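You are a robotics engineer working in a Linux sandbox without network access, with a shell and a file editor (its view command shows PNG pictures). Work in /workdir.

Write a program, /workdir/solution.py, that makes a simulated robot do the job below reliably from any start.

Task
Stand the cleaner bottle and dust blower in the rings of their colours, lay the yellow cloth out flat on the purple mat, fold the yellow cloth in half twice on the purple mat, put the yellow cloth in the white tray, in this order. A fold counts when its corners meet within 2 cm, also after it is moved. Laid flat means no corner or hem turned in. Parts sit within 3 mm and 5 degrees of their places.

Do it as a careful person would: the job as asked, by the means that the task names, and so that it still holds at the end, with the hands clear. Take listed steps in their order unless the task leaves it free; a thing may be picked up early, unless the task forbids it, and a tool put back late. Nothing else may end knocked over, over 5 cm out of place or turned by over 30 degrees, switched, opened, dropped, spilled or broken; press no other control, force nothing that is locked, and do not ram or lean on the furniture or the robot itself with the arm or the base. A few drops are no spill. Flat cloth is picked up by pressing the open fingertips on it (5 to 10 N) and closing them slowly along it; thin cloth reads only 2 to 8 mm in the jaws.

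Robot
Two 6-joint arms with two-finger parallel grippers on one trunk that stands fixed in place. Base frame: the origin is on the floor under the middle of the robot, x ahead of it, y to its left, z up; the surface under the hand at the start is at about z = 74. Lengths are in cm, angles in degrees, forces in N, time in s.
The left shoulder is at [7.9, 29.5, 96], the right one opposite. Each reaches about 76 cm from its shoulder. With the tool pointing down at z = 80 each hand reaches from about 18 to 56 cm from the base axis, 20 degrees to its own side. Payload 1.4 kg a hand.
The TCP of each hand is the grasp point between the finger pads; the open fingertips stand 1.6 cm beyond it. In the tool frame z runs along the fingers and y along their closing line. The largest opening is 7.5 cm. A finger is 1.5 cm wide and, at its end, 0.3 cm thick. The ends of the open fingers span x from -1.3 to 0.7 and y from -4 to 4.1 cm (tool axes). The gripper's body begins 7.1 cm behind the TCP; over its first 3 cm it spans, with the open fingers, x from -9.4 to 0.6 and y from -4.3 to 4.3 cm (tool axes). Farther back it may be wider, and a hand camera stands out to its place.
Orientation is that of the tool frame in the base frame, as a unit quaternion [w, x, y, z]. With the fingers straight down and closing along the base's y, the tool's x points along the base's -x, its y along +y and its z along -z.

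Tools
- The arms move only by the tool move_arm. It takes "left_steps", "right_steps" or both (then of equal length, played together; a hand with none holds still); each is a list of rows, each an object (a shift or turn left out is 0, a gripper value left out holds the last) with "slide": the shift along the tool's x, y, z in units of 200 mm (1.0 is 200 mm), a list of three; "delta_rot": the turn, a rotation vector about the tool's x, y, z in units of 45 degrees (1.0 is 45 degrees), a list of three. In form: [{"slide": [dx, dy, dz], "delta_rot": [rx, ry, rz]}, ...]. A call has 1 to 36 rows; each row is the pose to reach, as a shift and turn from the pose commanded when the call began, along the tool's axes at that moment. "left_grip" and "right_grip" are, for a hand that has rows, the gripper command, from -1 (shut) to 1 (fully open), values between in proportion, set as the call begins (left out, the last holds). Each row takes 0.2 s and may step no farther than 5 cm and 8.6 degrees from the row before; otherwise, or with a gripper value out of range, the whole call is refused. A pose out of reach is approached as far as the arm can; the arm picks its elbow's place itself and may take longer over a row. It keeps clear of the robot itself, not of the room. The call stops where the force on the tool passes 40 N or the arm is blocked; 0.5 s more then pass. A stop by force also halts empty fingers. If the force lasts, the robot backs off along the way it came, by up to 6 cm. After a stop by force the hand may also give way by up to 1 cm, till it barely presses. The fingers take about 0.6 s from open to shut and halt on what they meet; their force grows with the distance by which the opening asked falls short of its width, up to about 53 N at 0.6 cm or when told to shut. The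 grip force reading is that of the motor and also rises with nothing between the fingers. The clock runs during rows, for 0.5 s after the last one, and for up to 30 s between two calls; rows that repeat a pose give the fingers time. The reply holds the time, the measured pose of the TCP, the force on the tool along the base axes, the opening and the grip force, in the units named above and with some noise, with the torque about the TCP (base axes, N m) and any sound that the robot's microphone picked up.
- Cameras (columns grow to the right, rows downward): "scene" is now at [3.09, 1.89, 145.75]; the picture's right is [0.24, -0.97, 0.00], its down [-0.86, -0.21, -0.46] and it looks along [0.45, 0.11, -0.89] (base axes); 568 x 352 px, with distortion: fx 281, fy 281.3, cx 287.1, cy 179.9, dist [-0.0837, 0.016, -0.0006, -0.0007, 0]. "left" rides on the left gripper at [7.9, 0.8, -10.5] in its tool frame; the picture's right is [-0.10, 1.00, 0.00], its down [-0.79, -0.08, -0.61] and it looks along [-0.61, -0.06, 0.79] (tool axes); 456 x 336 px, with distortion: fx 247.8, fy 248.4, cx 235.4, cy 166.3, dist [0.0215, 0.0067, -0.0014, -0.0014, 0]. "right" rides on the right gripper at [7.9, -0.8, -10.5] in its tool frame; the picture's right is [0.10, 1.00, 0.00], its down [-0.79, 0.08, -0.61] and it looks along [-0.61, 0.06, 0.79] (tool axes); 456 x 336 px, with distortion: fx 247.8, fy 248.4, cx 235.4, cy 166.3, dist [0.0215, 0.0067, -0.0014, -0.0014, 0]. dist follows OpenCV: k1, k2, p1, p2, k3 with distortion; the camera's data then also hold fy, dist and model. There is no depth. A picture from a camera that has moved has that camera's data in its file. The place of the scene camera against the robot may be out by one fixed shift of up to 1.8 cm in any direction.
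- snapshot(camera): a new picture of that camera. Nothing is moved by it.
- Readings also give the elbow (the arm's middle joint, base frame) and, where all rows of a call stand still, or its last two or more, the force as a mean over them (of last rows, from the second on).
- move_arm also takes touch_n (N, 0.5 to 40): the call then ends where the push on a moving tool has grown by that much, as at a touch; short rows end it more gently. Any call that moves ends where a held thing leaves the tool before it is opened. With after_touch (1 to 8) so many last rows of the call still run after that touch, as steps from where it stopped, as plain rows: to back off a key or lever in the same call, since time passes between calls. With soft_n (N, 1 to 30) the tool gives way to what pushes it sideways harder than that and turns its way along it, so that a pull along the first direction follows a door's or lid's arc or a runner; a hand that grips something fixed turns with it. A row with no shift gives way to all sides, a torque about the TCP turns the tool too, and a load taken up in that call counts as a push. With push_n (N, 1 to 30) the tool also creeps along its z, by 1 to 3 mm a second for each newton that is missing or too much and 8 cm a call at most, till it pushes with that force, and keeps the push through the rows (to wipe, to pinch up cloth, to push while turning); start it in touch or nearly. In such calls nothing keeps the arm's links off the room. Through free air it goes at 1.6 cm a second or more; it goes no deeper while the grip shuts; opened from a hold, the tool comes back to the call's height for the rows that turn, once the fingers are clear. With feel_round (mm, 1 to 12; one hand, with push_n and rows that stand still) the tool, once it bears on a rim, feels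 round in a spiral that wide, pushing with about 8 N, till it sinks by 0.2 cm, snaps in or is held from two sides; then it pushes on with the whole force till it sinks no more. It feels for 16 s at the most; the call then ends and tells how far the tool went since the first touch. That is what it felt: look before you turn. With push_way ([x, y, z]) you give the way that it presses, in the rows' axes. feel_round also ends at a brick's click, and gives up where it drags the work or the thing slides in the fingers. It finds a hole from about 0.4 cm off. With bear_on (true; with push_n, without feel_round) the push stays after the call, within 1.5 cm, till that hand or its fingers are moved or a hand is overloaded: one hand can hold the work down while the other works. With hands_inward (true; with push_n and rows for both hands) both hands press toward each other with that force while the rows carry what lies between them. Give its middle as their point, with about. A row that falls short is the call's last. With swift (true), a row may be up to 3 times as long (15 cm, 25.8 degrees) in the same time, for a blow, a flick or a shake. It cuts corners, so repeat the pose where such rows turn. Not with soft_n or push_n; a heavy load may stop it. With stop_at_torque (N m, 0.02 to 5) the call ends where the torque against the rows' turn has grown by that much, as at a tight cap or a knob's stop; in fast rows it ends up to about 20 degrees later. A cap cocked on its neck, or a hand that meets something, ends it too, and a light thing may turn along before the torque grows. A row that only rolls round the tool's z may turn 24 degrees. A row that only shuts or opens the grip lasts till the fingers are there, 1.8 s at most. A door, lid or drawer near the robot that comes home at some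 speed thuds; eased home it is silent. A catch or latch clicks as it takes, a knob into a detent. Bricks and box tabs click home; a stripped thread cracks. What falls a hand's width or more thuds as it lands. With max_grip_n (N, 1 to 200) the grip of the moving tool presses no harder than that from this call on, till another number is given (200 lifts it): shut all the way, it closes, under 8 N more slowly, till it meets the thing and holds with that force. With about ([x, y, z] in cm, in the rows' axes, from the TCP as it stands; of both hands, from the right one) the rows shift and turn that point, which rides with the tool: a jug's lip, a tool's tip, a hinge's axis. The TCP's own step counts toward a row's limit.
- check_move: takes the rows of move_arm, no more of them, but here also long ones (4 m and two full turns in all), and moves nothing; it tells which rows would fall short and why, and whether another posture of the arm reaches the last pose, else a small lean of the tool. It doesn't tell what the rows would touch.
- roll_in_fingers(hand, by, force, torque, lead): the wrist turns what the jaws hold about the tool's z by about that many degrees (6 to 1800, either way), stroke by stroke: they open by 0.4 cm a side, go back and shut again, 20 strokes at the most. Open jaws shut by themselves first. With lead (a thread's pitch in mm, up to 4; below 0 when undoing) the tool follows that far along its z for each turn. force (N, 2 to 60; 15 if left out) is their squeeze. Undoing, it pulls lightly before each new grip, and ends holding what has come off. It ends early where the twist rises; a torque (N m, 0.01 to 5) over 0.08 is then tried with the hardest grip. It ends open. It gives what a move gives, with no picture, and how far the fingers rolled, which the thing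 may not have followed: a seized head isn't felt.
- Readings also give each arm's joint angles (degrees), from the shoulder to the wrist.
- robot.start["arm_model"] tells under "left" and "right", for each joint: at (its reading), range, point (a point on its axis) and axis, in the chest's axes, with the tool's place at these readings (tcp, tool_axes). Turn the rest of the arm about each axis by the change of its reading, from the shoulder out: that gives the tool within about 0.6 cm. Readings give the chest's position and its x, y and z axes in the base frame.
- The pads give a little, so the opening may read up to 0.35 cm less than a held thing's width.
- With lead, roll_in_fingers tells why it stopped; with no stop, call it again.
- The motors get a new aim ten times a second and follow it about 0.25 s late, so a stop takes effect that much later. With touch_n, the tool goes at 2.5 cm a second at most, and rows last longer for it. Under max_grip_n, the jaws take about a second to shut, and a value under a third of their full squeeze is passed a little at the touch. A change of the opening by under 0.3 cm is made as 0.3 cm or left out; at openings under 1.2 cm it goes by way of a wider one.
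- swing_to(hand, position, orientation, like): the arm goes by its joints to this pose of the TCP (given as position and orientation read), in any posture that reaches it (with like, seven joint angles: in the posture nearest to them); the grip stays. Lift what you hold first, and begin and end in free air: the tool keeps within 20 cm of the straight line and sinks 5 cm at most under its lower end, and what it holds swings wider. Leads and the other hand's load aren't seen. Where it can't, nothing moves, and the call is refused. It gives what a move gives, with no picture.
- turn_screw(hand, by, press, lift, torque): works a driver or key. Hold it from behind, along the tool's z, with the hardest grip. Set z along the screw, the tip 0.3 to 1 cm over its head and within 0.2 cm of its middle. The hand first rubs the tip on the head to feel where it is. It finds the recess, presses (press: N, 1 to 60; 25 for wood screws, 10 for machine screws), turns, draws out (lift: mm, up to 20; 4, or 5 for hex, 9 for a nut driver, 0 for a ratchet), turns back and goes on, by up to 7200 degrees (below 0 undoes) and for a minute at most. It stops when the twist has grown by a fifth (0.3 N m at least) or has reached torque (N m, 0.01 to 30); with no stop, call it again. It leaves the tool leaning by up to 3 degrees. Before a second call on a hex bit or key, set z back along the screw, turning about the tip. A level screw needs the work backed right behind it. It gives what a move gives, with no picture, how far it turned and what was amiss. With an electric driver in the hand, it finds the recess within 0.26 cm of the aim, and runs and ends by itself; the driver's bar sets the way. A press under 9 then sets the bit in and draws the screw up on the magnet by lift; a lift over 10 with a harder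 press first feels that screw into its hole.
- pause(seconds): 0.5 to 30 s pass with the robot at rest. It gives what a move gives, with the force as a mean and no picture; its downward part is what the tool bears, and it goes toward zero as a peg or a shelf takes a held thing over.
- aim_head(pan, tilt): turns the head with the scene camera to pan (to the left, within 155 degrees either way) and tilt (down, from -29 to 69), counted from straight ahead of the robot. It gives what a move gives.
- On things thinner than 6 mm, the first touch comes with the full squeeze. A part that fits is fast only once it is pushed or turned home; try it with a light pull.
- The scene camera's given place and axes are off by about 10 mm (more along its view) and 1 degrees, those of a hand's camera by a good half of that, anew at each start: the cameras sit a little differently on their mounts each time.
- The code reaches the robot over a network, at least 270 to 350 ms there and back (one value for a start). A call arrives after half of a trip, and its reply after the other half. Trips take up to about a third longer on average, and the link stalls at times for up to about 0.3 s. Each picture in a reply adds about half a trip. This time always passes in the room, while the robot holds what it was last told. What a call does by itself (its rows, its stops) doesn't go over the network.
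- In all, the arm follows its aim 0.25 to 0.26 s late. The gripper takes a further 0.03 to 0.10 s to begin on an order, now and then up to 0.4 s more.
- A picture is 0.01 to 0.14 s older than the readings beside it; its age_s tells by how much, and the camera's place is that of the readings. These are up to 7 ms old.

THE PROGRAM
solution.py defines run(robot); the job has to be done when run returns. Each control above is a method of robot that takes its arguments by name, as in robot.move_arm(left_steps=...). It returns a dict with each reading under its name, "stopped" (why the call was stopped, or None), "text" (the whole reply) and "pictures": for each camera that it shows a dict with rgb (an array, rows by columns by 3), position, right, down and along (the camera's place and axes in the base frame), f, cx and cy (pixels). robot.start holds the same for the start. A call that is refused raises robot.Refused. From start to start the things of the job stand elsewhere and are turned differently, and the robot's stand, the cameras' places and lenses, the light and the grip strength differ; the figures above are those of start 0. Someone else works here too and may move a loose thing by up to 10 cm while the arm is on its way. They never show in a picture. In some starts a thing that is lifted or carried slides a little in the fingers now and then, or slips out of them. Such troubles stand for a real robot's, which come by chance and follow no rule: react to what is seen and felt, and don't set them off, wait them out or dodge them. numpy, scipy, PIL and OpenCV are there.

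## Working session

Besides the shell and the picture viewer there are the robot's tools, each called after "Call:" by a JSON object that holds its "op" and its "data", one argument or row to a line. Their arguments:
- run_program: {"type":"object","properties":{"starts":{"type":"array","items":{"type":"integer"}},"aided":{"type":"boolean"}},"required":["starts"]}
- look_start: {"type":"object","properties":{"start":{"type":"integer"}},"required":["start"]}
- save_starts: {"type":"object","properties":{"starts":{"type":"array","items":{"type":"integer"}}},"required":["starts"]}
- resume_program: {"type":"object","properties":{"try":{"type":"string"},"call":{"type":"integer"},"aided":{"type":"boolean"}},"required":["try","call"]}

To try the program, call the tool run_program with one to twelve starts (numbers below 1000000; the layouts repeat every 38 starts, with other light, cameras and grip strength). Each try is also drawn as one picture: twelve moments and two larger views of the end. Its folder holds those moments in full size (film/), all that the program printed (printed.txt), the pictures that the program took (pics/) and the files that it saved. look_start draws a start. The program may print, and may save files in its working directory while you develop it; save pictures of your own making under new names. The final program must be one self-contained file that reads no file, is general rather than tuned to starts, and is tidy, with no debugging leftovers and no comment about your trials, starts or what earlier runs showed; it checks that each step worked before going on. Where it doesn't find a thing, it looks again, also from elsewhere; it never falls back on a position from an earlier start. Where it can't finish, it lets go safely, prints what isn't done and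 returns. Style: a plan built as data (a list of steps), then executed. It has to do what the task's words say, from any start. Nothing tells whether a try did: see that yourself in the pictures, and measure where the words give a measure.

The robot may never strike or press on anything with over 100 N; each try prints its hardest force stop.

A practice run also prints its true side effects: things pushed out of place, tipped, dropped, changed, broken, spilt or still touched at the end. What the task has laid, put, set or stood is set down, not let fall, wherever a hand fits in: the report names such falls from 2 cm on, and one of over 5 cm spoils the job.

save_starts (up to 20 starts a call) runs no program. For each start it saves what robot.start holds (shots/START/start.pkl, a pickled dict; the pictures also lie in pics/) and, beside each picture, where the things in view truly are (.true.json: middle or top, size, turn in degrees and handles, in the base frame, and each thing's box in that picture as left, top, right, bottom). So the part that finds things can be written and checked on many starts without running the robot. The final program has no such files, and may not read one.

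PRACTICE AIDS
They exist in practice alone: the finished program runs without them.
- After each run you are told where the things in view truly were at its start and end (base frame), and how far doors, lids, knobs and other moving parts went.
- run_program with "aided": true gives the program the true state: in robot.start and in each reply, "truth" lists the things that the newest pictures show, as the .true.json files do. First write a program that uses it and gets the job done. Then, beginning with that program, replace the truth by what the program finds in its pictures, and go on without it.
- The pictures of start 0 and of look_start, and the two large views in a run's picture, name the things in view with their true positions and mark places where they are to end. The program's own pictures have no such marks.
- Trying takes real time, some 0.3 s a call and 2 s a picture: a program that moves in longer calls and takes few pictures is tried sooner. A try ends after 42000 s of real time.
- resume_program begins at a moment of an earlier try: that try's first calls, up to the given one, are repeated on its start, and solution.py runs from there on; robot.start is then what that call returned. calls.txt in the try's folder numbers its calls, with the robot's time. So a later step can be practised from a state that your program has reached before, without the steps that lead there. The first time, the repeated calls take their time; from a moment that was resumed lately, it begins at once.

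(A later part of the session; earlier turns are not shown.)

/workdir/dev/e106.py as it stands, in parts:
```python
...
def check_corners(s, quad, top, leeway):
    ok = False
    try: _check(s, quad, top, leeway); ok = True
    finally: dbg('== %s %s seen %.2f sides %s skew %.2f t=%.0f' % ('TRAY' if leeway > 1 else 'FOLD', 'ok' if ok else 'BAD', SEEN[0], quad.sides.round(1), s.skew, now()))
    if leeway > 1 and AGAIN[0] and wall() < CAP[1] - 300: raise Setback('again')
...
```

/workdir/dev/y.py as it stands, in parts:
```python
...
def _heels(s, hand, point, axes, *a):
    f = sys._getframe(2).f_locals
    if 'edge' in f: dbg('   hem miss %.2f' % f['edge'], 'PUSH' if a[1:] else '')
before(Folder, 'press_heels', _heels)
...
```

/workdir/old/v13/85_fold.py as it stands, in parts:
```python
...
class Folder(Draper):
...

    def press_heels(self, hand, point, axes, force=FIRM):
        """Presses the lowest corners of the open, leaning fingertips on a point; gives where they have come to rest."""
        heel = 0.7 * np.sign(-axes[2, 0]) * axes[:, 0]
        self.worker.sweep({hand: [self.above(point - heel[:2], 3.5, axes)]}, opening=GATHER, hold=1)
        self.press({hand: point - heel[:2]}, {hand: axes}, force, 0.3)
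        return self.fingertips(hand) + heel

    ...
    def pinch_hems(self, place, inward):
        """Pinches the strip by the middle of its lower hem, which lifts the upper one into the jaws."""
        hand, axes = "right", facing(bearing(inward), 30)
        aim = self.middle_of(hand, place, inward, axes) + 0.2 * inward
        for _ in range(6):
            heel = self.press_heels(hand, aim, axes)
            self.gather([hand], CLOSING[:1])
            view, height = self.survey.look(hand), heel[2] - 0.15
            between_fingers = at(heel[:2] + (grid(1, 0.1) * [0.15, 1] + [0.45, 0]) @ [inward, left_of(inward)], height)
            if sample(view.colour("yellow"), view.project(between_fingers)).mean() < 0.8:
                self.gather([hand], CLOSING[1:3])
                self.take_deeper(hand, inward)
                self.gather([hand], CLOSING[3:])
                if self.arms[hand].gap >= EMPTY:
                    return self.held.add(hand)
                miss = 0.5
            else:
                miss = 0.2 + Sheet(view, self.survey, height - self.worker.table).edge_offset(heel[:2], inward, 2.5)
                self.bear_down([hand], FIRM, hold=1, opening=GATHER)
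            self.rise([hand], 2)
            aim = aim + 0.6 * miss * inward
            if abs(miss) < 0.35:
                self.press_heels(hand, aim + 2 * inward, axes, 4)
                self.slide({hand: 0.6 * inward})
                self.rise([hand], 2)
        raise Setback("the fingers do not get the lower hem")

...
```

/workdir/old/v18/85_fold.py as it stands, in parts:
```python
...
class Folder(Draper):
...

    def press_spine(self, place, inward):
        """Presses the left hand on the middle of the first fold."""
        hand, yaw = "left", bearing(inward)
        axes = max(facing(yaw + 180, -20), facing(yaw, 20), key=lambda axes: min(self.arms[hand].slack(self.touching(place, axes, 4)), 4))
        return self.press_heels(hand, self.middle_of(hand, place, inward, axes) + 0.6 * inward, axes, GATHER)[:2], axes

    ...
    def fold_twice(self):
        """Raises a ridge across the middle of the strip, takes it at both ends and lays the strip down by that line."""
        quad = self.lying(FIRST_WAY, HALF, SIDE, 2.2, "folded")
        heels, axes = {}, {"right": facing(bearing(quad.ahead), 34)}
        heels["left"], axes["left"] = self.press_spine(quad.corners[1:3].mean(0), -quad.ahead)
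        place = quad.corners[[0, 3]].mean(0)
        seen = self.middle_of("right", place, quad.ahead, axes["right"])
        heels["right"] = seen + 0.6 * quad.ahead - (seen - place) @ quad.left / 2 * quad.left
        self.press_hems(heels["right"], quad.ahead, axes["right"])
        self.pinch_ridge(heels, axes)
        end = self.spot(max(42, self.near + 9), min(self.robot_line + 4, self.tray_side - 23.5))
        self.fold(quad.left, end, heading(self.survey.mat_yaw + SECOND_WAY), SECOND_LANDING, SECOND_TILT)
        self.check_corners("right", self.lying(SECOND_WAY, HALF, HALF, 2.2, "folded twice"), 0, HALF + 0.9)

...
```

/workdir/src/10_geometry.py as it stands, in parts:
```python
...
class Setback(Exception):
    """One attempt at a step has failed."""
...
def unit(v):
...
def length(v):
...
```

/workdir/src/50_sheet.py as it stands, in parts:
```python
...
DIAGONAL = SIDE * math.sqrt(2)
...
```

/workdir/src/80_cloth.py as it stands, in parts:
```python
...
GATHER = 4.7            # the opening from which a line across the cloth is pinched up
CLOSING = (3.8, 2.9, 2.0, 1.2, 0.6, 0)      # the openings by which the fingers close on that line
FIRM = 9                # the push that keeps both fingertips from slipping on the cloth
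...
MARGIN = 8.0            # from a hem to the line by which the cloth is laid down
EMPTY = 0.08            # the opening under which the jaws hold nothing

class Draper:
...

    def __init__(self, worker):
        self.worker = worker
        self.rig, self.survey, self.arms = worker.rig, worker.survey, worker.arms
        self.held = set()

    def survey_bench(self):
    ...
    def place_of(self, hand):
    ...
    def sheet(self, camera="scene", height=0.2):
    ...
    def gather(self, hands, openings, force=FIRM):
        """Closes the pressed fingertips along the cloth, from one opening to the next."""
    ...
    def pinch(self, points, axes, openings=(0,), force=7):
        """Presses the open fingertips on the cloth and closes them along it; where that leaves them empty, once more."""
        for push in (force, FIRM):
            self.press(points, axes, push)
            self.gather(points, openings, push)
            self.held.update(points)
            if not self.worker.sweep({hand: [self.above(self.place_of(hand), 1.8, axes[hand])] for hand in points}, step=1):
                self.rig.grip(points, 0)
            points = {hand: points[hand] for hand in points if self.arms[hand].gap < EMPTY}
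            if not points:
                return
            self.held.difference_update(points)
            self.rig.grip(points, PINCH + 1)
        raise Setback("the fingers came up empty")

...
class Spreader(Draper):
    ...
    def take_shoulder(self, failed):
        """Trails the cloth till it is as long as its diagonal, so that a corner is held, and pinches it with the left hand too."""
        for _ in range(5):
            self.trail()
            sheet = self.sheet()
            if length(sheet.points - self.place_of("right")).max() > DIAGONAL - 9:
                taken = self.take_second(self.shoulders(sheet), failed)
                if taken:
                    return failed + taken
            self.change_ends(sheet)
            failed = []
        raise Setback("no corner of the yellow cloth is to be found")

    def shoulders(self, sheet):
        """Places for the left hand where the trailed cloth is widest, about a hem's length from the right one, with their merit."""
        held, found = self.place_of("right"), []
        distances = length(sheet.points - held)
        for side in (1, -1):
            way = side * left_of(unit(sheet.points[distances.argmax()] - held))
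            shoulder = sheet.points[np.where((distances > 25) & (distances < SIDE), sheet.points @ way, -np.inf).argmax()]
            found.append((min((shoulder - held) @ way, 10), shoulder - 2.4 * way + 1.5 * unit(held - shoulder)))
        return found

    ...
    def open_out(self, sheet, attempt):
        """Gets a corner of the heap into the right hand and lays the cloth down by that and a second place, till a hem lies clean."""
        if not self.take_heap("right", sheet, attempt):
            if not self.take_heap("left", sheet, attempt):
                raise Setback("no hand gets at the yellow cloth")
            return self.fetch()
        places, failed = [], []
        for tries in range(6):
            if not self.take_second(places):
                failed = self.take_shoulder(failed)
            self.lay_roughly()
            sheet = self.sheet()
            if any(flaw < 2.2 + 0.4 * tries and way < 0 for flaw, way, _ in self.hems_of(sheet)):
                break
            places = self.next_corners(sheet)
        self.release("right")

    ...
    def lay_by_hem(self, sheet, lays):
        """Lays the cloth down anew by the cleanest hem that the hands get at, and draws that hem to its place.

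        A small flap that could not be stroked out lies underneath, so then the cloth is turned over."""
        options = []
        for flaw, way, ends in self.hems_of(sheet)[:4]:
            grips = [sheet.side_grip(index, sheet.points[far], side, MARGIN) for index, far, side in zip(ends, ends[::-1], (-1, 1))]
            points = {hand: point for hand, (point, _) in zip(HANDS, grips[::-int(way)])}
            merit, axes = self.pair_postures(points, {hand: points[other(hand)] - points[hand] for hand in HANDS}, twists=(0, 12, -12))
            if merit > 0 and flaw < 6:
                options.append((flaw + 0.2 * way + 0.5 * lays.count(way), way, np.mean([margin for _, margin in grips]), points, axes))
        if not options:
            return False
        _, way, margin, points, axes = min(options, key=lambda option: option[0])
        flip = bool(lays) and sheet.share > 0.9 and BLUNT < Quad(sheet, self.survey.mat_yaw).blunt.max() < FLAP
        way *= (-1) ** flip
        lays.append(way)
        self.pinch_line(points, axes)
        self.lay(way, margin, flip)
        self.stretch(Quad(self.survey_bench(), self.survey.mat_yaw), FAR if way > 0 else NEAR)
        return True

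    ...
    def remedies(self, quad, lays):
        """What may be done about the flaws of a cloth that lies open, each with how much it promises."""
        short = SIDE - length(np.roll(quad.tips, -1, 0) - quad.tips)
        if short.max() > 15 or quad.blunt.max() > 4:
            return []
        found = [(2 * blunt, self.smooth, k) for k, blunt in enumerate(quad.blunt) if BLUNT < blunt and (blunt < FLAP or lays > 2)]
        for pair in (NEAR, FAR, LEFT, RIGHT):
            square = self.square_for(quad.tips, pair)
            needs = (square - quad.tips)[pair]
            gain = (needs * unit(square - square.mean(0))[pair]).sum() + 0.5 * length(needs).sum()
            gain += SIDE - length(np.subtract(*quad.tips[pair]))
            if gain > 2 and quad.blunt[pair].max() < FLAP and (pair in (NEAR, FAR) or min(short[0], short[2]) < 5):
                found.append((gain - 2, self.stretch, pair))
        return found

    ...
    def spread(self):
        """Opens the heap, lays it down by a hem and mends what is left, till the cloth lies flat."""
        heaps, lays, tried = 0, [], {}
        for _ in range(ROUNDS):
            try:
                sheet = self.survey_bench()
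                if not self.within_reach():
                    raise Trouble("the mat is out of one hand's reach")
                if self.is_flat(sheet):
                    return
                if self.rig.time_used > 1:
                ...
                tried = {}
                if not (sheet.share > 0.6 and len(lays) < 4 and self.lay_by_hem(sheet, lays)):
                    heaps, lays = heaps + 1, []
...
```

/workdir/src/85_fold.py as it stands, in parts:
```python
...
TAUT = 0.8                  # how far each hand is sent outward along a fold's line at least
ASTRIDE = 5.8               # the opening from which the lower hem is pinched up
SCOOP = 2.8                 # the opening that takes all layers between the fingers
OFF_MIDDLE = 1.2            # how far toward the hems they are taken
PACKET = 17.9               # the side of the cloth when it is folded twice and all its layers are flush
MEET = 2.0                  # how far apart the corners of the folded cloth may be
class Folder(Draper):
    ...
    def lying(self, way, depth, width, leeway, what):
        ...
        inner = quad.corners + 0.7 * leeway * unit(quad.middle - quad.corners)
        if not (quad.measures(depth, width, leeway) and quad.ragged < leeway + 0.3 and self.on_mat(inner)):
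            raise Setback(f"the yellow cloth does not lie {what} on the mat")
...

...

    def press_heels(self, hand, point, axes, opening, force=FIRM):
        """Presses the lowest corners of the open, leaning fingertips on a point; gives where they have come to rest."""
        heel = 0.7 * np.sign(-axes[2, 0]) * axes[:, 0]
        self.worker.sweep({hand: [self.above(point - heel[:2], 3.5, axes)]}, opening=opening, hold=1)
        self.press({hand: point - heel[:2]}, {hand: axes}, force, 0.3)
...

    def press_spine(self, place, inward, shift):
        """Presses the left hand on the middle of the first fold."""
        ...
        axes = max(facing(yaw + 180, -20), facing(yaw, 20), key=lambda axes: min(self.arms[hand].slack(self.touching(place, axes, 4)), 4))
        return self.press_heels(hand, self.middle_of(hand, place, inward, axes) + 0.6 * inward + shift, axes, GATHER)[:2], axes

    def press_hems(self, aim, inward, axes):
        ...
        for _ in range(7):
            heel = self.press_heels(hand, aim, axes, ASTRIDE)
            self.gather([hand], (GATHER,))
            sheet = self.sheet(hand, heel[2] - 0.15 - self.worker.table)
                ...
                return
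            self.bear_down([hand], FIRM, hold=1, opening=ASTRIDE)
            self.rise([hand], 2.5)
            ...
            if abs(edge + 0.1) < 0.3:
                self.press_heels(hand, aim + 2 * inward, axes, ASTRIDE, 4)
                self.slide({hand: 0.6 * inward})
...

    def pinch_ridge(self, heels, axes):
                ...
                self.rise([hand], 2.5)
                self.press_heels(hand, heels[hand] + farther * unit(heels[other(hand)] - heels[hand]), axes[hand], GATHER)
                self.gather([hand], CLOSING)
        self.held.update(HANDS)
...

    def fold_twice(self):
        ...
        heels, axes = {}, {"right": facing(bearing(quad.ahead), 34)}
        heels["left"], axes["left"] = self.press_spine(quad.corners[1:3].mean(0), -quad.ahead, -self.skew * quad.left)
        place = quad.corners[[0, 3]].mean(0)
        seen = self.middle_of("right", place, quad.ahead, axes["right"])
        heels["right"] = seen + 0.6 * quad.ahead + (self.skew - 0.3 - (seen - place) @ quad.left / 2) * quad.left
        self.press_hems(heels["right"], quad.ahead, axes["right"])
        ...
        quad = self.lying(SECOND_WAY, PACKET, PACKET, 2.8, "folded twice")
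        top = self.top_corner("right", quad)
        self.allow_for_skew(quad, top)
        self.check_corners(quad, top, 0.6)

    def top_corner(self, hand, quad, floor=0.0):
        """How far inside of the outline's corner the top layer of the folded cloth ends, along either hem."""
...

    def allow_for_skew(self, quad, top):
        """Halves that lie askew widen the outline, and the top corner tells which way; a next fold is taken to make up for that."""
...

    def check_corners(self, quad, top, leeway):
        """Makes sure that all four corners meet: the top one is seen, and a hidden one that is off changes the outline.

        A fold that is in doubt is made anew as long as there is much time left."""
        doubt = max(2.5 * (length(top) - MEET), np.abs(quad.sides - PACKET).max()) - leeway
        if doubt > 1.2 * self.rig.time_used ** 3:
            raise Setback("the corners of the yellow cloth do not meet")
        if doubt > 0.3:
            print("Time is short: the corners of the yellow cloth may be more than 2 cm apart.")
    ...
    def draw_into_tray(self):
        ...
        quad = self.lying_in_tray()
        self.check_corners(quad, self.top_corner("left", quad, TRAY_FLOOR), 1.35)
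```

```bash
cd /workdir && python - <<'E'
import re
def sub(path, pairs):
    s=open(path).read()
    for a,b in pairs:
        assert s.count(a)==1,(a,s.count(a))
        s=s.replace(a,b)
    open(path,'w').write(s)
sub('src/80_cloth.py',[
("CLOSING = (3.8, 2.9,","CLOSING = (3.7, 2.9,"),
("EMPTY = 0.08 ","EMPTY = 0.12 "),
("""            if length(sheet.points - self.place_of("right")).max() > DIAGONAL - 9:
""","""            distances = length(sheet.points - self.place_of("right"))
            if distances.min() > 14:
                raise Setback("the yellow cloth did not come along")
            if distances.max() > DIAGONAL - 11:
"""),
("""            found.append((min((shoulder - held) @ way, 10), shoulder - 2.4 * way + 1.5 * unit(held - shoulder)))
""","""            if (shoulder - held) @ way > 7:
                found.append((min((shoulder - held) @ way, 14), shoulder - 2.4 * way + 1.5 * unit(held - shoulder)))
"""),
("flaw < 2.2 + 0.4 * tries and way < 0","flaw < 0.9 + 0.25 * tries and way < 0"),
("if merit > 0 and flaw < 6:","if merit > 0 and (flaw < 4 if lays else flaw < 2.2 and way < 0):"),
("short.max() > 15 or","short.max() > 18.5 or"),
("if not (sheet.share > 0.6 and len(lays) < 4","if not (sheet.share > 0.55 and len(lays) < 4"),
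])
sub('src/85_fold.py',[
("ASTRIDE = 5.8               # the opening from which the lower hem is pinched up\n",""),
("""    def __init__(self, worker):
        super().__init__(worker)
        self.skew = 0.0     # how far to the left the second fold is taken at the hems, and to the right at the first fold

""",""),
("def press_spine(self, place, inward, shift):","def press_spine(self, place, inward):"),
("+ 0.6 * inward + shift, axes, GATHER)[:2], axes","+ 0.6 * inward, axes)[:2], axes"),
("def press_heels(self, hand, point, axes, opening, force=FIRM):","def press_heels(self, hand, point, axes, force=FIRM):"),
("3.5, axes)]}, opening=opening, hold=1)","3.5, axes)]}, opening=GATHER, hold=1)"),
("heel = self.press_heels(hand, aim, axes, ASTRIDE)\n            self.gather([hand], (GATHER,))","heel = self.press_heels(hand, aim, axes)\n            self.gather([hand], CLOSING[:1])"),
("hold=1, opening=ASTRIDE)","hold=1, opening=GATHER)"),
("aim + 2 * inward, axes, ASTRIDE, 4)","aim + 2 * inward, axes, 4)"),
("axes[hand], GATHER)\n                self.gather","axes[hand])\n                self.gather"),
("-quad.ahead, -self.skew * quad.left)","-quad.ahead)"),
("(self.skew - 0.3 - (seen - place) @ quad.left / 2) * quad.left","-(0.1 + (seen - place) @ quad.left / 2) * quad.left"),
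("""        top = self.top_corner("right", quad)
        self.allow_for_skew(quad, top)
        self.check_corners(quad, top, 0.6)
""","""        self.check_corners(quad, self.top_corner("right", quad), 0)
"""),
])
s=open('src/85_fold.py').read()
s=s.replace("quad.ahead + -(0.1","quad.ahead - (0.1")
a=s.index("    def allow_for_skew"); b=s.index("    def check_corners")
s=s[:a]+s[b:]
open('src/85_fold.py','w').write(s)
E
python dev/g8.py 150 151 152 153 2>&1 | cut -c1-170 | tail -70
```

```text
F 150s11:350 ok 3d 1.8 2d 1.7 (0.1) (1.6 -0.6 0.2) (1.6 0.1 0.3) (0.6 0.0 1.3) | seen [0.6 1.25] 1.39 sides [17.6 18.3 18.2 17.7] rag 0.7 bl [0.1 0.9 0.9 0.4]
F 152s17:327 BAD 3d 1.8 2d 1.7 (0.1) (0.8 0.1 0.4) (0.7 0.6 0.8) (1.3 -1.0 0.8) | seen [2.15 0.5 ] 2.21 sides [18.3 18. 18. 18.2] rag 1.0 bl [0.3 0.3 1.4 0.9]
F 153s33:567 BAD 3d 1.8 2d 1.8 (0.2) (1.5 -0.1 0.3) (1.7 0.5 0.7) (0.9 0.4 0.8) | seen [0.8 1.25] 1.48 sides [17.3 18. 18.5 17.7] rag 0.6 bl [0.3 0.8 0.8 0.5]
F 153s29:284 BAD 3d 1.9 2d 1.8 (0.1) (0.8 0.5 0.1) (-0.2 1.8 0.2) (-0.9 0.2 0.9) | seen [2.6 2.1] 3.34 sides [18.1 17.5 17.7 19.2] rag 0.9 bl [1.4 0.4 0.6 0.9]
F 151s1:375 BAD 3d 2.0 2d 2.0 (0.2) (1.4 0.7 0.1) (1.9 -0.6 0.2) (1.3 -0.1 1.7) | seen [1.45 1.45] 2.05 sides [18. 17.6 18.6 18.8] rag 0.9 bl [0.2 0.7 0.9 1.3]
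F 152s6:359 ok 3d 2.0 2d 1.9 (0.1) (1.6 -0.5 0.6) (1.8 -0.6 0.8) (1.4 -0.5 1.3) | seen [1. 0.8] 1.28 sides [17.8 17.8 18. 18.4] rag 0.6 bl [0.3 0.1 0.5 0.8]
F 153s37:582 BAD 3d 2.1 2d 2.1 (0.1) (-0.1 0.1 0.8) (0.3 0.0 1.0) (-1.7 -0.6 0.8) | seen [2.5 1.75] 3.05 sides [17.9 17.4 18.6 18.2] rag 0.6 bl [0.4 0.6 1. 0.3]
F 153s32:593 ok 3d 2.2 2d 2.2 (0.1) (-0.6 -1.7 1.0) (0.5 0.2 0.5) (-0.5 0.2 2.0) | seen [0.5 1.8] 1.87 sides [17.6 17.4 18.5 17.9] rag 0.5 bl [0.6 0.1 0.5 0.5]
F 150s30:664 BAD 3d 2.2 2d 2.2 (0.1) (1.6 -0.1 0.1) (1.6 -1.5 0.3) (1.3 -1.5 1.2) | seen [1.9 0.95] 2.12 sides [17.1 18.3 18.3 17.3] rag 0.6 bl [0.5 0.8 0.9 0.7]
F 150s6:363 BAD 3d 2.3 2d 2.3 (0.1) (1.6 0.2 0.1) (2.0 -0.8 0.4) (1.5 -1.7 0.7) | seen [2.1 0.85] 2.27 sides [16.4 18.5 17.1 18.4] rag 1.1 bl [0.3 1.6 0.5 0.8]
F 151s5:461 BAD 3d 2.4 2d 2.0 (0.1) (0.4 1.4 0.9) (1.1 1.7 1.4) (-0.2 1.3 1.8) | seen [1.2 2.1] 2.42 sides [17.6 18.7 17.9 17.7] rag 0.9 bl [0.3 1.2 1.3 0.5]
F 151s5:477 BAD 3d 2.4 2d 2.0 (0.1) (0.4 1.4 0.9) (1.1 1.7 1.4) (-0.3 1.0 1.6) | seen [1.55 1.95] 2.49 sides [17.6 18.7 17.9 17.7] rag 0.9 bl [0.3 1.2 1.3 0.5]
F 151s1:392 BAD 3d 2.5 2d 1.9 (0.2) (1.3 0.8 0.1) (1.6 -0.5 0.3) (0.0 0.6 1.9) | seen [0.7 2.35] 2.45 sides [18.1 17.8 19.2 18.3] rag 0.7 bl [0.2 0.9 0.9 1. ]
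F 150s30:396 BAD 3d 2.7 2d 2.6 (0.1) (0.6 0.3 0.2) (2.1 -0.3 1.6) (2.0 -1.7 0.7) | seen [2.3 1.05] 2.53 sides [18. 17.8 18.1 18.2] rag 0.9 bl [0.1 0.9 0.9 1. ]
F 151s3:349 BAD 3d 2.8 2d 2.8 (0.1) (0.8 1.0 0.1) (2.5 1.2 0.1) (0.1 0.9 1.1) | seen [1.45 2.4 ] 2.80 sides [18.6 18.3 18.9 17.8] rag 1.2 bl [0.6 1.7 1.3 0.4]
F 153s31:348 BAD 3d 2.8 2d 2.6 (0.1) (-2.4 0.0 0.8) (-1.4 0.4 1.2) (-2.6 -0.1 1.1) | seen [2.9 2.65] 3.93 sides [17.6 17.7 17.9 19.5] rag 1.0 bl [0.7 0.5 0.9 1.6]
F 153s33:369 BAD 3d 2.8 2d 2.8 (0.1) (2.6 -0.9 0.3) (-0.2 -0.9 0.6) (0.2 -1.1 0.9) | seen [1.45 2.8 ] 3.15 sides [17.9 17.5 20.1 18.4] rag 1.0 bl [0.6 0.6 0.9 1.4]
F 150s6:703 BAD 3d 2.9 2d 2.5 (0.1) (1.5 1.0 0.1) (1.8 0.3 0.1) (2.0 -1.4 1.5) | seen [2.85 0.7 ] 2.93 sides [17.9 17.8 18.3 18.4] rag 1.0 bl [1. 0.8 1.3 1.3]
F 150s0:385 BAD 3d 2.9 2d 2.8 (0.1) (0.3 0.2 0.2) (2.8 -0.4 0.1) (2.6 -1.0 0.9) | seen [1.95 0.55] 2.03 sides [17.7 17.3 17.5 18.9] rag 1.0 bl [0.5 0.1 0.4 1.4]
F 150s7:316 BAD 3d 2.9 2d 3.0 (0.1) (2.0 0.2 0.1) (2.1 2.1 0.1) (1.3 0.2 0.5) | seen [2.25 1.5 ] 2.70 sides [18.8 18.3 18.6 18.4] rag 0.9 bl [0.1 1.3 1.1 0.7]
F 151s3:333 BAD 3d 3.0 2d 3.0 (0.1) (0.8 1.1 0.1) (2.6 1.4 0.1) (2.5 0.6 0.4) | seen [1.25 0.55] 1.37 sides [19. 18.2 18.7 18.1] rag 1.2 bl [0.6 1.7 1.2 0.4]
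F 150s19:430 BAD 3d 3.0 2d 3.0 (0.4) (1.2 -0.9 0.1) (2.8 -1.1 0.5) (0.9 -2.6 0.8) | seen [1.65 2.25] 2.79 sides [17.3 17.4 18.3 18.8] rag 0.9 bl [0.1 0.5 0.5 1.1]
F 152s20:372 BAD 3d 3.0 2d 2.5 (0.1) (0.3 0.7 0.3) (1.5 -1.3 0.2) (1.1 -1.7 1.8) | seen [3.45 1.2 ] 3.65 sides [17. 17.8 18. 19.6] rag 1.1 bl [0.3 1.1 1.1 1.6]
F 153s34:351 BAD 3d 3.2 2d 3.0 (0.1) (1.0 0.0 0.5) (-0.5 1.3 0.2) (-1.9 0.9 1.4) | seen [1.1 3.15] 3.34 sides [16.8 17.4 19.2 18.9] rag 1.0 bl [0.6 1. 1.4 1.4]
F 152s7:429 BAD 3d 3.3 2d 3.2 (0.1) (0.2 0.8 0.1) (1.8 2.7 0.1) (-0.2 2.1 0.4) | seen [1.05 2.25] 2.48 sides [18.7 17.8 18.9 19.8] rag 1.8 bl [1.9 0.6 1.1 0.7]
F 150s20:604 BAD 3d 3.3 2d 2.9 (0.1) (0.9 0.1 0.2) (1.2 0.1 0.7) (-1.6 -0.5 2.3) | seen [2.1 2. ] 2.90 sides [18. 17.5 19. 18.1] rag 0.7 bl [0.3 0.4 1.1 0.5]
F 150s0:768 BAD 3d 3.3 2d 2.8 (0.7) (-1.7 1.7 0.9) (-1.5 2.3 1.2) (-2.6 1.0 2.5) | seen [2. 2.5] 3.20 sides [17.8 17.8 17.3 18.3] rag 0.8 bl [0.6 0.5 0.3 1.1]
F 150s9:616 BAD 3d 3.4 2d 3.4 (0.2) (1.6 -0.3 0.1) (3.3 -0.6 0.5) (1.9 -1.1 0.5) | seen [1.85 1.45] 2.35 sides [17.8 17.7 18.6 18.7] rag 0.7 bl [0.2 0.6 0.9 0.9]
F 153s33:890 BAD 3d 3.4 2d 3.4 (0.6) (1.8 -0.6 0.1) (-0.5 1.9 0.1) (-0.4 1.2 0.5) | seen [1.1 2.45] 2.69 sides [16.9 17.9 19.1 19.4] rag 1.5 bl [0.3 0.8 0.7 2.2]
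F 153s30:458 BAD 3d 3.6 2d 3.5 (0.1) (2.7 1.7 0.1) (2.9 1.9 1.0) (1.4 1.9 1.0) | seen [0.5 1.8] 1.87 sides [17.9 17.5 18.9 17.8] rag 0.8 bl [0.1 0.4 1.2 0.3]
F 151s8:366 BAD 3d 3.8 2d 3.8 (0.3) (-0.5 -1.9 0.5) (3.2 -1.0 0.6) (0.3 1.0 0.3) | seen [0.45 3.1 ] 3.13 sides [17. 18.1 19.1 18.5] rag 1.7 bl [0.1 0.7 0.6 2.2]
F 151s8:354 BAD 3d 3.8 2d 3.8 (0.3) (-0.5 -1.9 0.4) (3.2 -1.0 0.6) (0.3 1.0 0.3) | seen [0.5 3.1] 3.14 sides [17. 18.1 19.1 18.5] rag 1.7 bl [0.1 0.7 0.6 2.2]
F 151s23:359 BAD 3d 3.9 2d 3.8 (0.1) (0.9 2.9 0.1) (1.5 3.5 0.5) (0.2 1.7 1.2) | seen [2.55 1.8 ] 3.12 sides [17.4 17.4 18.7 17.4] rag 1.2 bl [0.4 0.2 1.6 0.2]
F 153s36:436 BAD 3d 4.4 2d 4.5 (0.1) (-0.2 1.7 0.1) (0.6 1.3 0.6) (-3.8 0.3 0.6) | seen [1.75 2.85] 3.34 sides [17.7 17.6 18.7 17.9] rag 1.3 bl [1. 1.8 1.6 0.7]
F 152s19:348 BAD 3d 4.5 2d 4.5 (0.1) (1.4 -0.4 0.6) (3.4 -1.7 0.2) (3.6 -2.7 0.4) | seen [3.05 0.55] 3.10 sides [17.7 18.1 18.7 19.2] rag 1.5 bl [0.6 0.4 0.9 2.1]
F 153s29:571 BAD 3d 4.6 2d 4.5 (0.1) (1.1 2.8 0.3) (-1.6 4.2 0.1) (-2.5 3.4 1.9) | seen [2.05 3.7 ] 4.23 sides [18. 18.4 18.8 19.1] rag 1.3 bl [0.2 0.8 0.5 1.6]
F 151s23:344 BAD 3d 4.9 2d 4.8 (0.1) (0.9 3.0 0.1) (0.5 4.8 0.5) (-1.3 4.0 1.2) | seen [1.5 2.45] 2.87 sides [17. 17.8 19.1 18.5] rag 1.3 bl [1. 0.3 1.9 0.5]
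F 153s27:389 BAD 3d 5.4 2d 5.4 (0.1) (2.2 1.3 0.1) (0.5 5.4 0.1) (0.9 0.4 0.5) | seen [0.3 0.35] 0.46 sides [18.2 17.4 18. 20.5] rag 1.2 bl [1.1 1.7 1. 1.5]
T 152s17:352 ok 3d 1.2 2d 1.2 (0.5) (0.6 -0.1 1.0) (0.3 0.4 1.3) (-0.2 -0.7 1.3) | seen [1.6 1. ] 1.89 sides [17.6 17.5 18.5 17.9] rag 0.8 bl [0.5 0.6 1.2 0.7]
T 150s11:373 BAD 3d 1.5 2d 1.5 (0.5) (1.4 -0.6 0.7) (1.2 0.1 0.7) (0.5 -0.1 1.8) | seen [0.75 0.95] 1.21 sides [18.2 18.1 19.1 17.7] rag 0.8 bl [0.7 0.3 1.2 0.2]
T 151s5:500 BAD 3d 1.9 2d 1.1 (0.5) (0.1 0.9 1.6) (0.4 1.0 2.0) (-0.7 0.7 1.9) | seen [1.2 1.8] 2.16 sides [18.5 17.9 18.7 17.8] rag 1.6 bl [0.4 1.1 2.3 1.1]
T 152s6:384 BAD 3d 1.9 2d 1.8 (0.5) (1.2 -0.8 1.2) (1.3 -1.0 1.4) (-0.4 -0.4 1.5) | seen [0.95 2.1 ] 2.30 sides [17.9 17.3 18.8 18.6] rag 0.8 bl [1.1 0.6 0.8 1. ]
T 150s30:419 BAD 3d 2.0 2d 1.9 (0.5) (0.4 0.2 0.7) (1.1 -0.3 1.8) (0.9 -1.6 1.2) | seen [2.05 0.85] 2.22 sides [18.3 17.5 18.8 18.2] rag 0.7 bl [0.4 0.1 0.8 0.9]
T 150s7:339 BAD 3d 2.0 2d 2.0 (0.5) (1.5 -0.3 0.5) (1.3 1.5 0.7) (-0.0 0.1 1.0) | seen [1.85 1.9 ] 2.65 sides [18.7 17.2 20. 19.6] rag 1.5 bl [1.7 1. 1.9 0.6]
T 150s30:687 ok 3d 2.0 2d 2.0 (0.5) (1.5 0.1 0.6) (1.7 -1.0 0.7) (1.4 -1.2 1.3) | seen [1.75 0.75] 1.90 sides [18. 17.7 18.9 18.1] rag 1.0 bl [0.5 0.4 1.4 0.3]
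T 150s6:387 BAD 3d 2.0 2d 2.0 (0.5) (1.1 -0.1 0.5) (0.9 -1.2 0.8) (0.5 -1.9 1.1) | seen [2.25 1.25] 2.57 sides [18. 17.7 19.9 18.6] rag 1.6 bl [1.5 2.1 1.2 0.7]
T 153s32:616 ok 3d 2.1 2d 2.0 (0.5) (-1.1 -1.4 1.3) (0.3 0.0 0.6) (-0.3 0.2 2.1) | seen [0.5 1.35] 1.44 sides [18.2 17.8 18.3 17.6] rag 0.4 bl [0.6 0.5 0.6 0.4]
T 150s6:726 BAD 3d 2.3 2d 1.9 (0.5) (0.8 0.7 0.7) (0.7 0.2 0.9) (0.0 -1.0 2.1) | seen [2.35 1.15] 2.62 sides [17.9 17.5 18.3 18.2] rag 0.6 bl [0.3 0.5 1. 0.3]
T 151s1:415 BAD 3d 2.4 2d 1.7 (0.5) (1.2 0.3 0.5) (1.4 -0.9 0.7) (0.1 0.1 2.5) | seen [1.25 2.2 ] 2.53 sides [17.9 17.6 19.6 18.3] rag 0.8 bl [1.1 0.7 1.3 0.5]
T 152s20:396 BAD 3d 2.6 2d 2.6 (0.6) (0.4 0.3 0.9) (1.3 -2.1 0.7) (-0.1 -1.9 1.9) | seen [2.8 1.9] 3.38 sides [18. 17.6 18.7 19.9] rag 1.2 bl [1.7 1.1 1.5 1.1]
T 150s9:639 ok 3d 2.6 2d 2.5 (0.6) (1.7 -0.8 0.8) (2.4 -0.8 1.2) (1.1 -1.2 1.2) | seen [1.65 1.05] 1.96 sides [18.3 17.3 18.8 18.7] rag 0.7 bl [0.6 0.3 0.8 1. ]
T 152s7:454 BAD 3d 2.7 2d 2.7 (0.5) (-0.2 0.3 0.5) (1.5 2.2 0.5) (-0.2 1.9 0.8) | seen [0.95 2. ] 2.21 sides [19.2 17.8 19.6 19.9] rag 1.8 bl [2.3 0.3 1.5 0.5]
T 151s3:379 BAD 3d 2.8 2d 2.8 (0.5) (0.6 0.7 0.6) (2.6 1.0 0.5) (1.3 0.9 1.0) | seen [0.95 1.35] 1.65 sides [19.7 18.8 19.1 17.9] rag 0.7 bl [0.8 0.7 1. 0.1]
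T 150s19:453 BAD 3d 2.9 2d 2.8 (0.6) (0.6 -0.9 0.6) (1.0 -1.1 1.4) (-0.9 -2.7 1.3) | seen [1.4 1.95] 2.40 sides [17.8 16.8 18.6 18.9] rag 0.7 bl [1.1 0.4 0.6 1. ]
T 150s20:627 BAD 3d 3.3 2d 2.6 (0.5) (0.8 -0.0 0.6) (1.0 -0.0 1.3) (-1.5 -0.8 2.8) | seen [2.2 1.8] 2.84 sides [18. 17.5 18.3 17.6] rag 0.6 bl [0.5 0.5 1. 0.4]
T 151s8:389 BAD 3d 3.7 2d 3.6 (0.7) (-1.4 -2.0 1.0) (2.1 -1.4 1.9) (-0.5 0.7 1.4) | seen [0.65 3. ] 3.07 sides [18.9 17.4 20.1 18.5] rag 1.8 bl [0.9 0.5 0.6 2.4]
T 150s0:408 BAD 3d 3.7 2d 3.6 (0.5) (0.3 -0.2 0.5) (3.0 -1.9 0.5) (2.6 -2.5 1.2) | seen [2.6 0.65] 2.68 sides [18.9 16.7 18.8 19.1] rag 1.4 bl [0.3 0.3 1.1 1.7]
T 151s23:383 BAD 3d 3.8 2d 3.8 (0.5) (0.8 2.8 0.5) (1.1 3.6 1.0) (-0.3 2.0 1.4) | seen [2.1 2.1] 2.97 sides [19.8 18.3 19.5 17.6] rag 1.2 bl [1.1 1.3 1.5 0.5]
T 152s19:373 BAD 3d 4.2 2d 4.2 (0.5) (1.0 -0.3 1.0) (3.0 -1.7 0.6) (3.3 -2.6 0.7) | seen [2.75 0.65] 2.83 sides [18.3 17.2 18.9 19.4] rag 1.6 bl [0.4 0.1 0.8 2. ]
```

```bash
cd /workdir && python - <<'E'
def sub(path, pairs):
    s=open(path).read()
    for a,b in pairs:
        assert s.count(a)>=1,(a,s.count(a))
        s=s.replace(a,b)
    open(path,'w').write(s)
sub('src/85_fold.py',[
("""        doubt = max(2.5 * (length(top) - MEET), np.abs(quad.sides - PACKET).max()) - leeway
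        if doubt > 1.2 * self.rig.time_used ** 3:""","""        doubt = max(length(top) - MEET, -0.5) + np.abs(quad.sides - PACKET).max() + quad.ragged - leeway
        if doubt > 1.4 * self.rig.time_used ** 3:"""),
("if doubt > 0.3:","if doubt > 0.5:"),
('self.top_corner("right", quad), 0)','self.top_corner("right", quad), 1.5)'),
("TRAY_FLOOR), 1.35)","TRAY_FLOOR), 2.6)"),
])
import shutil; shutil.copy('dev/e106.py','dev/e107.py')
sub('dev/e107.py',[("leeway > 1","leeway > 2"),("skew %.2f","rag %.2f"),("s.skew","quad.ragged")])
E
grep -n "ASTRIDE\|skew" src/*.py dev/hooks.py dev/x.py dev/y.py; sed -i "s/'PUSH' if a\[1:\] else ''/'PUSH' if a else ''/" dev/y.py; cat dev/hooks.py dev/x.py; sed -n '/def press_heels/,/def top_corner/p' src/85_fold.py
```

```text
src/85_fold.py:7:FIRST_WAY = 50              # the first fold is laid askew, so that both arms get at the line of the second
src/85_fold.py:233:        way += [(worker.in_tray((CLOTH_SPOT[0] - OFF_MIDDLE, aside), height), self.leading(last + askew, tilt))
src/85_fold.py:234:                for aside, height, askew, tilt in ((-19, 5, 15, 48), (-12, 5.5, 5, 46), (end - 8, 4.5, 0, 44), (end, 2.4, 0, 36))]


import pickle, time, sys, os
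TAGS = []; TAG = [None]; WORK = []
LOG = []
OUT = open('dbg.txt', 'w')
np.set_printoptions(suppress=True, linewidth=220, precision=2)
def dbg(*a): print('[%d]' % len(LOG), *a, file=OUT, flush=True)
_call = Rig.call
def _logged(self, name, **kw):
    t0 = time.time()
    r = _call(self, name, **kw)
    LOG.append((name, {k: (v if not k.endswith('_steps') else len(v)) for k, v in kw.items()}, {k: v for k, v in r.items() if k != 'text'}, time.time() - t0))
    if name == 'snapshot':
        f = sys._getframe(1); names = []
        while f and len(names) < 1:
            if f.f_code.co_name not in ('look', 'sheet', 'overview', 'g', 'call', '<lambda>'): names.append(f.f_code.co_name)
            f = f.f_back
        TAGS.append((TAG[0] or names[0], len(LOG))); TAG[0] = None
        c = next((t for t in r.get('truth', []) if 'cloth' in t['name']), None)
        if c and kw['camera'] == 'scene' and WORK and WORK[0].tray and WORK[1:]: dbg('  <%s>' % TAGS[-1][0], cloth_text(c))
    for k, v in r.items():
        if 'out of reach' in k: dbg('   REACH', k[:10], v[:120])
    if r.get('stopped') and not (kw.get('touch_n') and 'as much as was asked' in r['stopped']): dbg('   STOPPED', r['stopped'][:150])
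    return r
Rig.call = _logged
def truth(robot, key, top=False):
    for r in [l[2] for l in LOG[::-1]] + [robot.start]:
        for t in r.get('truth', []):
            if key in t['name'] and ('top' in t) == top: return t
def dump(robot, extra=None):
    os.makedirs('img', exist_ok=True)
    for n, l in enumerate(LOG):
        for c, pic in l[2].get('pictures', {}).items():
            name = 'img/%d%s.png' % (n + 1, c); cv2.imwrite(name, np.asarray(pic['rgb'])[..., ::-1]); pic['rgb'] = name
    pickle.dump(dict(start=robot.start, log=LOG, extra=extra), open('log.pkl', 'wb'))
def short(v):
    if isinstance(v, Shape): return v.name
    if isinstance(v, View): return '<%s>' % getattr(v, 'name', '')
    if isinstance(v, np.ndarray):
        if v.shape == (3, 3): return 'R(z=%s)' % v[:, 2].round(2)
        return str(v.round(2)) if v.size < 13 else '<%s>' % (v.shape,)
    if isinstance(v, (tuple, list)): return '(' + ', '.join(short(x) for x in v[:6]) + ')'
    if isinstance(v, dict): return '{' + ', '.join(f'{short(k)}: {short(x)}' for k, x in v.items()) + '}'
    if isinstance(v, (float, np.floating)): return '%.2f' % v
    return str(v)[:40]
def trace(cls, *names, args=False):
    for name in names:
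        def make(f, name):
            def g(self, *a, **k):
                t0 = time.process_time(); r = f(self, *a, **k)
                dbg(name, short(a) if args else '', '->', short(r), '(%.1fs)' % (time.process_time() - t0) if time.process_time() - t0 > 1 else ''); return r
            return g
        setattr(cls, name, make(getattr(cls, name), name))
def save_state(w, name):
    sv = w.survey
    pickle.dump(dict(state=sv.state, prior=sv.prior, mounts=sv.mounts, tray=w.tray, poses={t.name: p for t, p in w.poses.items()}, told={h: a.told for h, a in w.arms.items()},
                     start={k: v for k, v in w.rig.robot.start.items() if k in ('arm_model', 'chest position')}, call=len(LOG)), open(name + '.pkl', 'wb'))
    dbg('saved', name)
def load_state(robot, path):
    S = pickle.load(open('/workdir/runs/' + path + '.pkl', 'rb'))
    robot.start.update(S['start'])
    w = Worker(robot); sv = w.survey; sv.state, sv.prior, sv.mounts, w.tray = S['state'], S['prior'], S['mounts'], S['tray']
    for t in RINGS:
        if t.name in S['poses']: w.poses[t] = S['poses'][t.name]
    for h, a in w.arms.items(): a.offsets = sv.state[sv.PARTS[h]][:6]; a.told = S['told'][h]
    return w
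def now(): return next((l[2]['t'] for l in LOG[::-1] if 't' in l[2]), 0)
def own(C):
    w = WORK[0]; tm = truth(w.rig.robot, 'mat', True); C = np.array(C, float)
    return at(w.survey.from_mat((C[:, :2] - tm['top'][:2]) @ turn([0, 0, 45 * round(w.survey.mat_yaw / 45)])[:2, :2]), C[:, 2] - 74) if tm else C
def cloth_text(c):
    C = own(c['own_corners'])
    return 't=%.0f open %.2f top %.1f ' % (now(), c['lies_open'], c['top_z'] - 74) + ' '.join('(%.1f %.1f %.1f)' % tuple(p) for p in C) + ' sides ' + str(length(C - np.roll(C, -1, 0)).round(1))
def peek(tag, cam='scene'):
    TAG[0] = tag; return WORK[0].survey.look(cam)
def after(cls, name, f):
    old = getattr(cls, name)
    def g(self, *a, **k):
        r = old(self, *a, **k); f(self, r, *a, **k); return r
    setattr(cls, name, g)
def before(cls, name, f):
    old = getattr(cls, name)
    def g(self, *a, **k):
        f(self, *a, **k); return old(self, *a, **k)
    setattr(cls, name, g)
def start_number(): return int(os.getcwd().split('start')[-1])
def watch_margin(w, ways, **k):
    for h, way in ways.items():
        rows = in_steps([w.tips(h)], zip(way), 4, 20); m = [w.margin(h, [w.reaching(h, r[0])]) for r in rows]
        if min(m) < 0.3: dbg('   margin', h, '%.1f' % min(m), 'at', rows[int(np.argmin(m))][0][0])
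before(Worker, 'sweep', watch_margin)
import traceback
def true_cloth():
    c = next((t for t in LOG[-1][2].get('truth', []) if 'cloth' in t['name']), None)
    return (own(c['own_corners']), c) if c else (None, None)
def gaps_text(kind, way=None):
    C, c = true_cloth()
    if C is None: return ''
    C = C @ turn([0, 0, bearing(way) if way is not None else WORK[0].survey.mat_yaw + (FIRST_WAY if kind == 1 else SECOND_WAY - 90)])
    D = length(C[:, None] - C[None])
    if kind == 1:
        pairs = min((((0, 1), (2, 3)), ((0, 3), (1, 2))), key=lambda p: max(D[q] for q in p))
        out = []
        for a, b in sorted(pairs, key=lambda q: -C[q[0], 1]):
            if C[a, 2] < C[b, 2]: a, b = b, a
            out.append('%.2f (%.1f %.1f %.1f)' % (D[a, b], *(C[a] - C[b])))
        return 'max %.2f  L %s R %s' % (max(D[q] for q in pairs), *out)
    m = C.mean(0) * [1, 1, 0]
    return 'max %.2f ' % D.max() + ' '.join('(%.1f %.1f %.1f)' % tuple(p - m) for p in C[np.argsort(-C[:, 2])])
def quad_text(s, q):
    t = 'ang %s tipsides %s ' % (q.angles.round(), length(q.tips - np.roll(q.tips, -1, 0)).round(1)) + 'sides %s ragged %.1f blunt %s mid %s yaw %.0f' % (q.sides.round(1), q.ragged, q.blunt.round(1), s.on_bench(q.middle).round(1), bearing(q.ahead) - s.survey.mat_yaw)
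    return t
_sb = Setback.__init__
def _setback(self, *a):
    f = sys._getframe(1); names = []
    while f and len(names) < 4: names.append(f.f_code.co_name); f = f.f_back
    dbg('  !! SETBACK', *a, '<'.join(names)); Exception.__init__(self, *a)
Setback.__init__ = _setback
def _init(s, r, robot):
    if not WORK: WORK.append(s)
after(Worker, '__init__', _init)
def _stood(s, r, thing):
    dbg('== stood', thing.name, 't=%.0f' % now())
    if thing is BLOWER: WORK.append(1); save_state(s.worker, 'stood')
after(Stander, 'stand', _stood)
def announce(cls, *names):
    for n in names: before(cls, n, lambda s, *a, n=n, **k: dbg('-- %s' % n, short([x for x in a if isinstance(x, (float, int, str))]), 't=%.0f' % now()))
announce(Spreader, 'trail', 'fetch', 'lay', 'lay_roughly', 'open_out')
announce(Draper, 'put_down')
announce(Folder, 'fold_once', 'fold_twice', 'draw_into_tray')
after(Draper, 'pinch', lambda s, r, points, axes, *a, **k: dbg('   pinched', ' '.join('%s %s yaw %.0f lean %.0f gap %.2f' % (h, s.on_bench(p).round(1), wrap(bearing(axes[h][:2, 1]) - 90), math.degrees(math.acos(min(1, -axes[h][2, 2]))), s.arms[h].gap) for h, p in points.items())))
def _flat(s, r, sheet):
    q = Quad(sheet, s.survey.mat_yaw); dbg('   flat?', r, 'share %.2f' % sheet.share, quad_text(s, q))
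    if r: dbg('== FLAT t=%.0f' % now(), cloth_text(true_cloth()[1]) if true_cloth()[1] else ''); save_state(s.worker, 'flat')
after(Spreader, 'is_flat', _flat)
after(Spreader, 'hems_of', lambda s, r, sheet: dbg('   hems', ' '.join('%.1f:%s-%s' % (f, s.on_bench(sheet.points[a]).round(), s.on_bench(sheet.points[b]).round()) for f, w, (a, b) in r[:3])))
_lying = Folder.lying
def lying(s, way, depth, width, leeway, what):
    caller = sys._getframe(1).f_code.co_name
    TAG[0] = what.replace(' ', '_'); sb = s.survey_bench
    def spy():
        sheet = sb(); dbg('   lying', what, quad_text(s, Quad(sheet, s.survey.mat_yaw + way)))
        return sheet
    s.survey_bench = spy
    try: return _lying(s, way, depth, width, leeway, what)
    finally: del s.survey_bench
Folder.lying = lying
after(Folder, 'lying_in_tray', lambda s, r: dbg('   in tray', quad_text(s, r), 't=%.0f' % now()))
PEEKS = [True]
def ends_text(s, hand, along):
    C = true_cloth()[0]
    if C is None: return ''
    D = length(C[:, :2] - s.fingertips(hand)[:2]); side = (C[:, :2] - s.fingertips(hand)[:2]) @ along
    return '%s gap %.2f +%s -%s' % (hand, s.arms[hand].gap, D[side > 0].round(1), D[side < 0].round(1))
def _fold(s, ahead, end, way, tilt):
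    if PEEKS: peek('pinched'); dbg('   held', *[ends_text(s, h, ahead) for h in HANDS])
def resumed(robot, state):
    w = load_state(robot, state); WORK.append(1); open('state.txt', 'w').write(state)
    for a in w.arms.values(): a.told = a.read; a.adrift = True
    w.rig.move({h: a.goal for h, a in w.arms.items()})
    return w
def run_number(): return int(os.getcwd().split('/')[-1].split('_')[0])
whole = run
def guarded(f):
    def run(robot):
        try: f(robot)
        except (Trouble, Setback) as e: dbg('TROUBLE', e); peek('trouble')
        except Exception: dbg('CRASH', traceback.format_exc())
        finally: dbg('== END t=%.0f' % now()); dump(robot, TAGS)
    return run


after(Folder, 'hem_misses', lambda s, r, *a: dbg('   misses L %.2f R %.2f' % (r['left'], r['right'])))
after(Folder, 'scoop', lambda s, r: dbg('   scooped gap', s.arms['left'].gap, 'tips in %.1f' % r[1], 'h %.1f' % s.height('left')))
before(Draper, 'slide', lambda s, shifts, *a, **k: dbg('   slide', *['%s %s by %s' % (h, s.on_bench(s.fingertips(h)).round(), v.round(1)) for h, v in shifts.items()]))
for _n in ('stretch', 'smooth'):
    after(Spreader, _n, lambda s, r, q, place, n=_n: dbg('-- %s' % n, place, 'done' if r else 'NOT REACHED', 't=%.0f' % now()))
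def true_thing(thing): return next((t for t in LOG[-1][2].get('truth', []) + LOG[-2][2].get('truth', []) if thing.name in t['name']), None)
def _sight(s, r, hand, thing, hold, spot=None):
    t = true_thing(thing); tm = truth(s.rig.robot, 'mat', True); txt = ''
    if r:
        foot, frame = s.held_pose(hand, r[0]); A = turn([0, 0, bearing(s.worker.arms[hand].pose[1][:, 1]) - 90])
        txt += ' hold %s tilt %s' % (r[0][0].round(1), np.degrees((frame[:, 2] @ A)[:2]).round())
        if spot is not None: txt += ' off %s' % ((foot - r[1]) @ A)
        if spot is not None and t and tm: txt += ' ERR %s' % ((foot + frame[:, 2] * thing.height / 2 - r[1] - (np.array(t['centre']) - tm['top'] - [-1.6, 43.3 if thing is BOTTLE else 33.3, .4])) @ A)
    dbg('   sight', txt, 'true tilt', t and t['tilt'])
after(Stander, 'sight', _sight)
after(Stander, 'stands', lambda s, r, v, t: dbg('   stands', v.name, r))
after(Stander, 'locate', lambda s, r, t, *a: dbg('-- locate', t.name, (s.poses[t][0] + s.poses[t][1][:, 2] * t.height / 2).round(1), s.poses[t][1][:, 2], 'true', {k: v for k, v in (truth(s.rig.robot, t.name) or {}).items() if k in ('centre', 'tilt')}, 't=%.0f' % now()))
after(Stander, 'pick', lambda s, r, h, t, g: dbg('-- pick', h, short(r)))
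after(Stander, 'set_down', lambda s, r, h, t, hold, spot, ring: dbg('-- set_down ring', ring, r[0]))
after(Stander, 'lower', lambda s, r, *a: dbg('   lower %.2f' % r))
    def press_heels(self, hand, point, axes, force=FIRM):
        """Presses the lowest corners of the open, leaning fingertips on a point; gives where they have come to rest."""
        heel = 0.7 * np.sign(-axes[2, 0]) * axes[:, 0]
        self.worker.sweep({hand: [self.above(point - heel[:2], 3.5, axes)]}, opening=GATHER, hold=1)
        self.press({hand: point - heel[:2]}, {hand: axes}, force, 0.3)
        return self.fingertips(hand) + heel

    def press_spine(self, place, inward):
        """Presses the left hand on the middle of the first fold."""
        hand, yaw = "left", bearing(inward)
        axes = max(facing(yaw + 180, -20), facing(yaw, 20), key=lambda axes: min(self.arms[hand].slack(self.touching(place, axes, 4)), 4))
        return self.press_heels(hand, self.middle_of(hand, place, inward, axes) + 0.6 * inward, axes)[:2], axes

    def press_hems(self, aim, inward, axes):
        """Presses the right hand on the lower hem and closes the fingers a little, till that is seen to rise between them."""
        hand, along = "right", left_of(inward)
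        for _ in range(7):
            heel = self.press_heels(hand, aim, axes)
            self.gather([hand], CLOSING[:1])
            sheet = self.sheet(hand, heel[2] - 0.15 - self.worker.table)
            edge = np.mean([sheet.edge_offset(heel[:2] + aside * along, inward, 3) for aside in (-4.5, 4.5)])
            if np.isnan(edge):
                break
            if edge < 0.5 and sheet.edge_offset(heel[:2] + 3 * inward, inward, 5, 1.5, 0) + 3 > edge + 0.5:
                return
            self.bear_down([hand], FIRM, hold=1, opening=GATHER)
            self.rise([hand], 2.5)
            aim = aim + 0.6 * (edge + 0.1) * inward
            if abs(edge + 0.1) < 0.3:
                self.press_heels(hand, aim + 2 * inward, axes, 4)
                self.slide({hand: 0.6 * inward})
                self.rise([hand], 2.5)
        raise Setback("the fingers do not get the lower hem")

    def pinch_ridge(self, heels, axes):
        """Shuts both pressed hands on the ridge between them; one that this leaves empty pinches once more, farther in."""
        self.gather(HANDS, CLOSING)
        for hand, farther in zip(HANDS, (1, 0.6)):
            if self.arms[hand].gap < EMPTY:
                self.rise([hand], 2.5)
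                self.press_heels(hand, heels[hand] + farther * unit(heels[other(hand)] - heels[hand]), axes[hand])
                self.gather([hand], CLOSING)
        self.held.update(HANDS)
        self.carry({hand: [shifted(self.worker.tips(hand), at(0.4 * unit(heels[hand] - heels[other(hand)]), 2))] for hand in HANDS}, step=0.6)

    def fold_twice(self):
        """Raises a ridge across the middle of the strip, takes it at both ends and lays the strip down by that line."""
        quad = self.lying(FIRST_WAY, HALF, SIDE, 2.2, "folded")
        heels, axes = {}, {"right": facing(bearing(quad.ahead), 34)}
        heels["left"], axes["left"] = self.press_spine(quad.corners[1:3].mean(0), -quad.ahead)
        place = quad.corners[[0, 3]].mean(0)
        seen = self.middle_of("right", place, quad.ahead, axes["right"])
        heels["right"] = seen + 0.6 * quad.ahead - (0.1 + (seen - place) @ quad.left / 2) * quad.left
        self.press_hems(heels["right"], quad.ahead, axes["right"])
        self.pinch_ridge(heels, axes)
        end = self.spot(max(42, self.near + 9), min(self.robot_line + 4, self.tray_side - 23.5))
        self.fold(quad.left, end, heading(self.survey.mat_yaw + SECOND_WAY), SECOND_LANDING, SECOND_TILT)
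        quad = self.lying(SECOND_WAY, PACKET, PACKET, 2.8, "folded twice")
        self.check_corners(quad, self.top_corner("right", quad), 1.5)

    def top_corner(self, hand, quad, floor=0.0):
```

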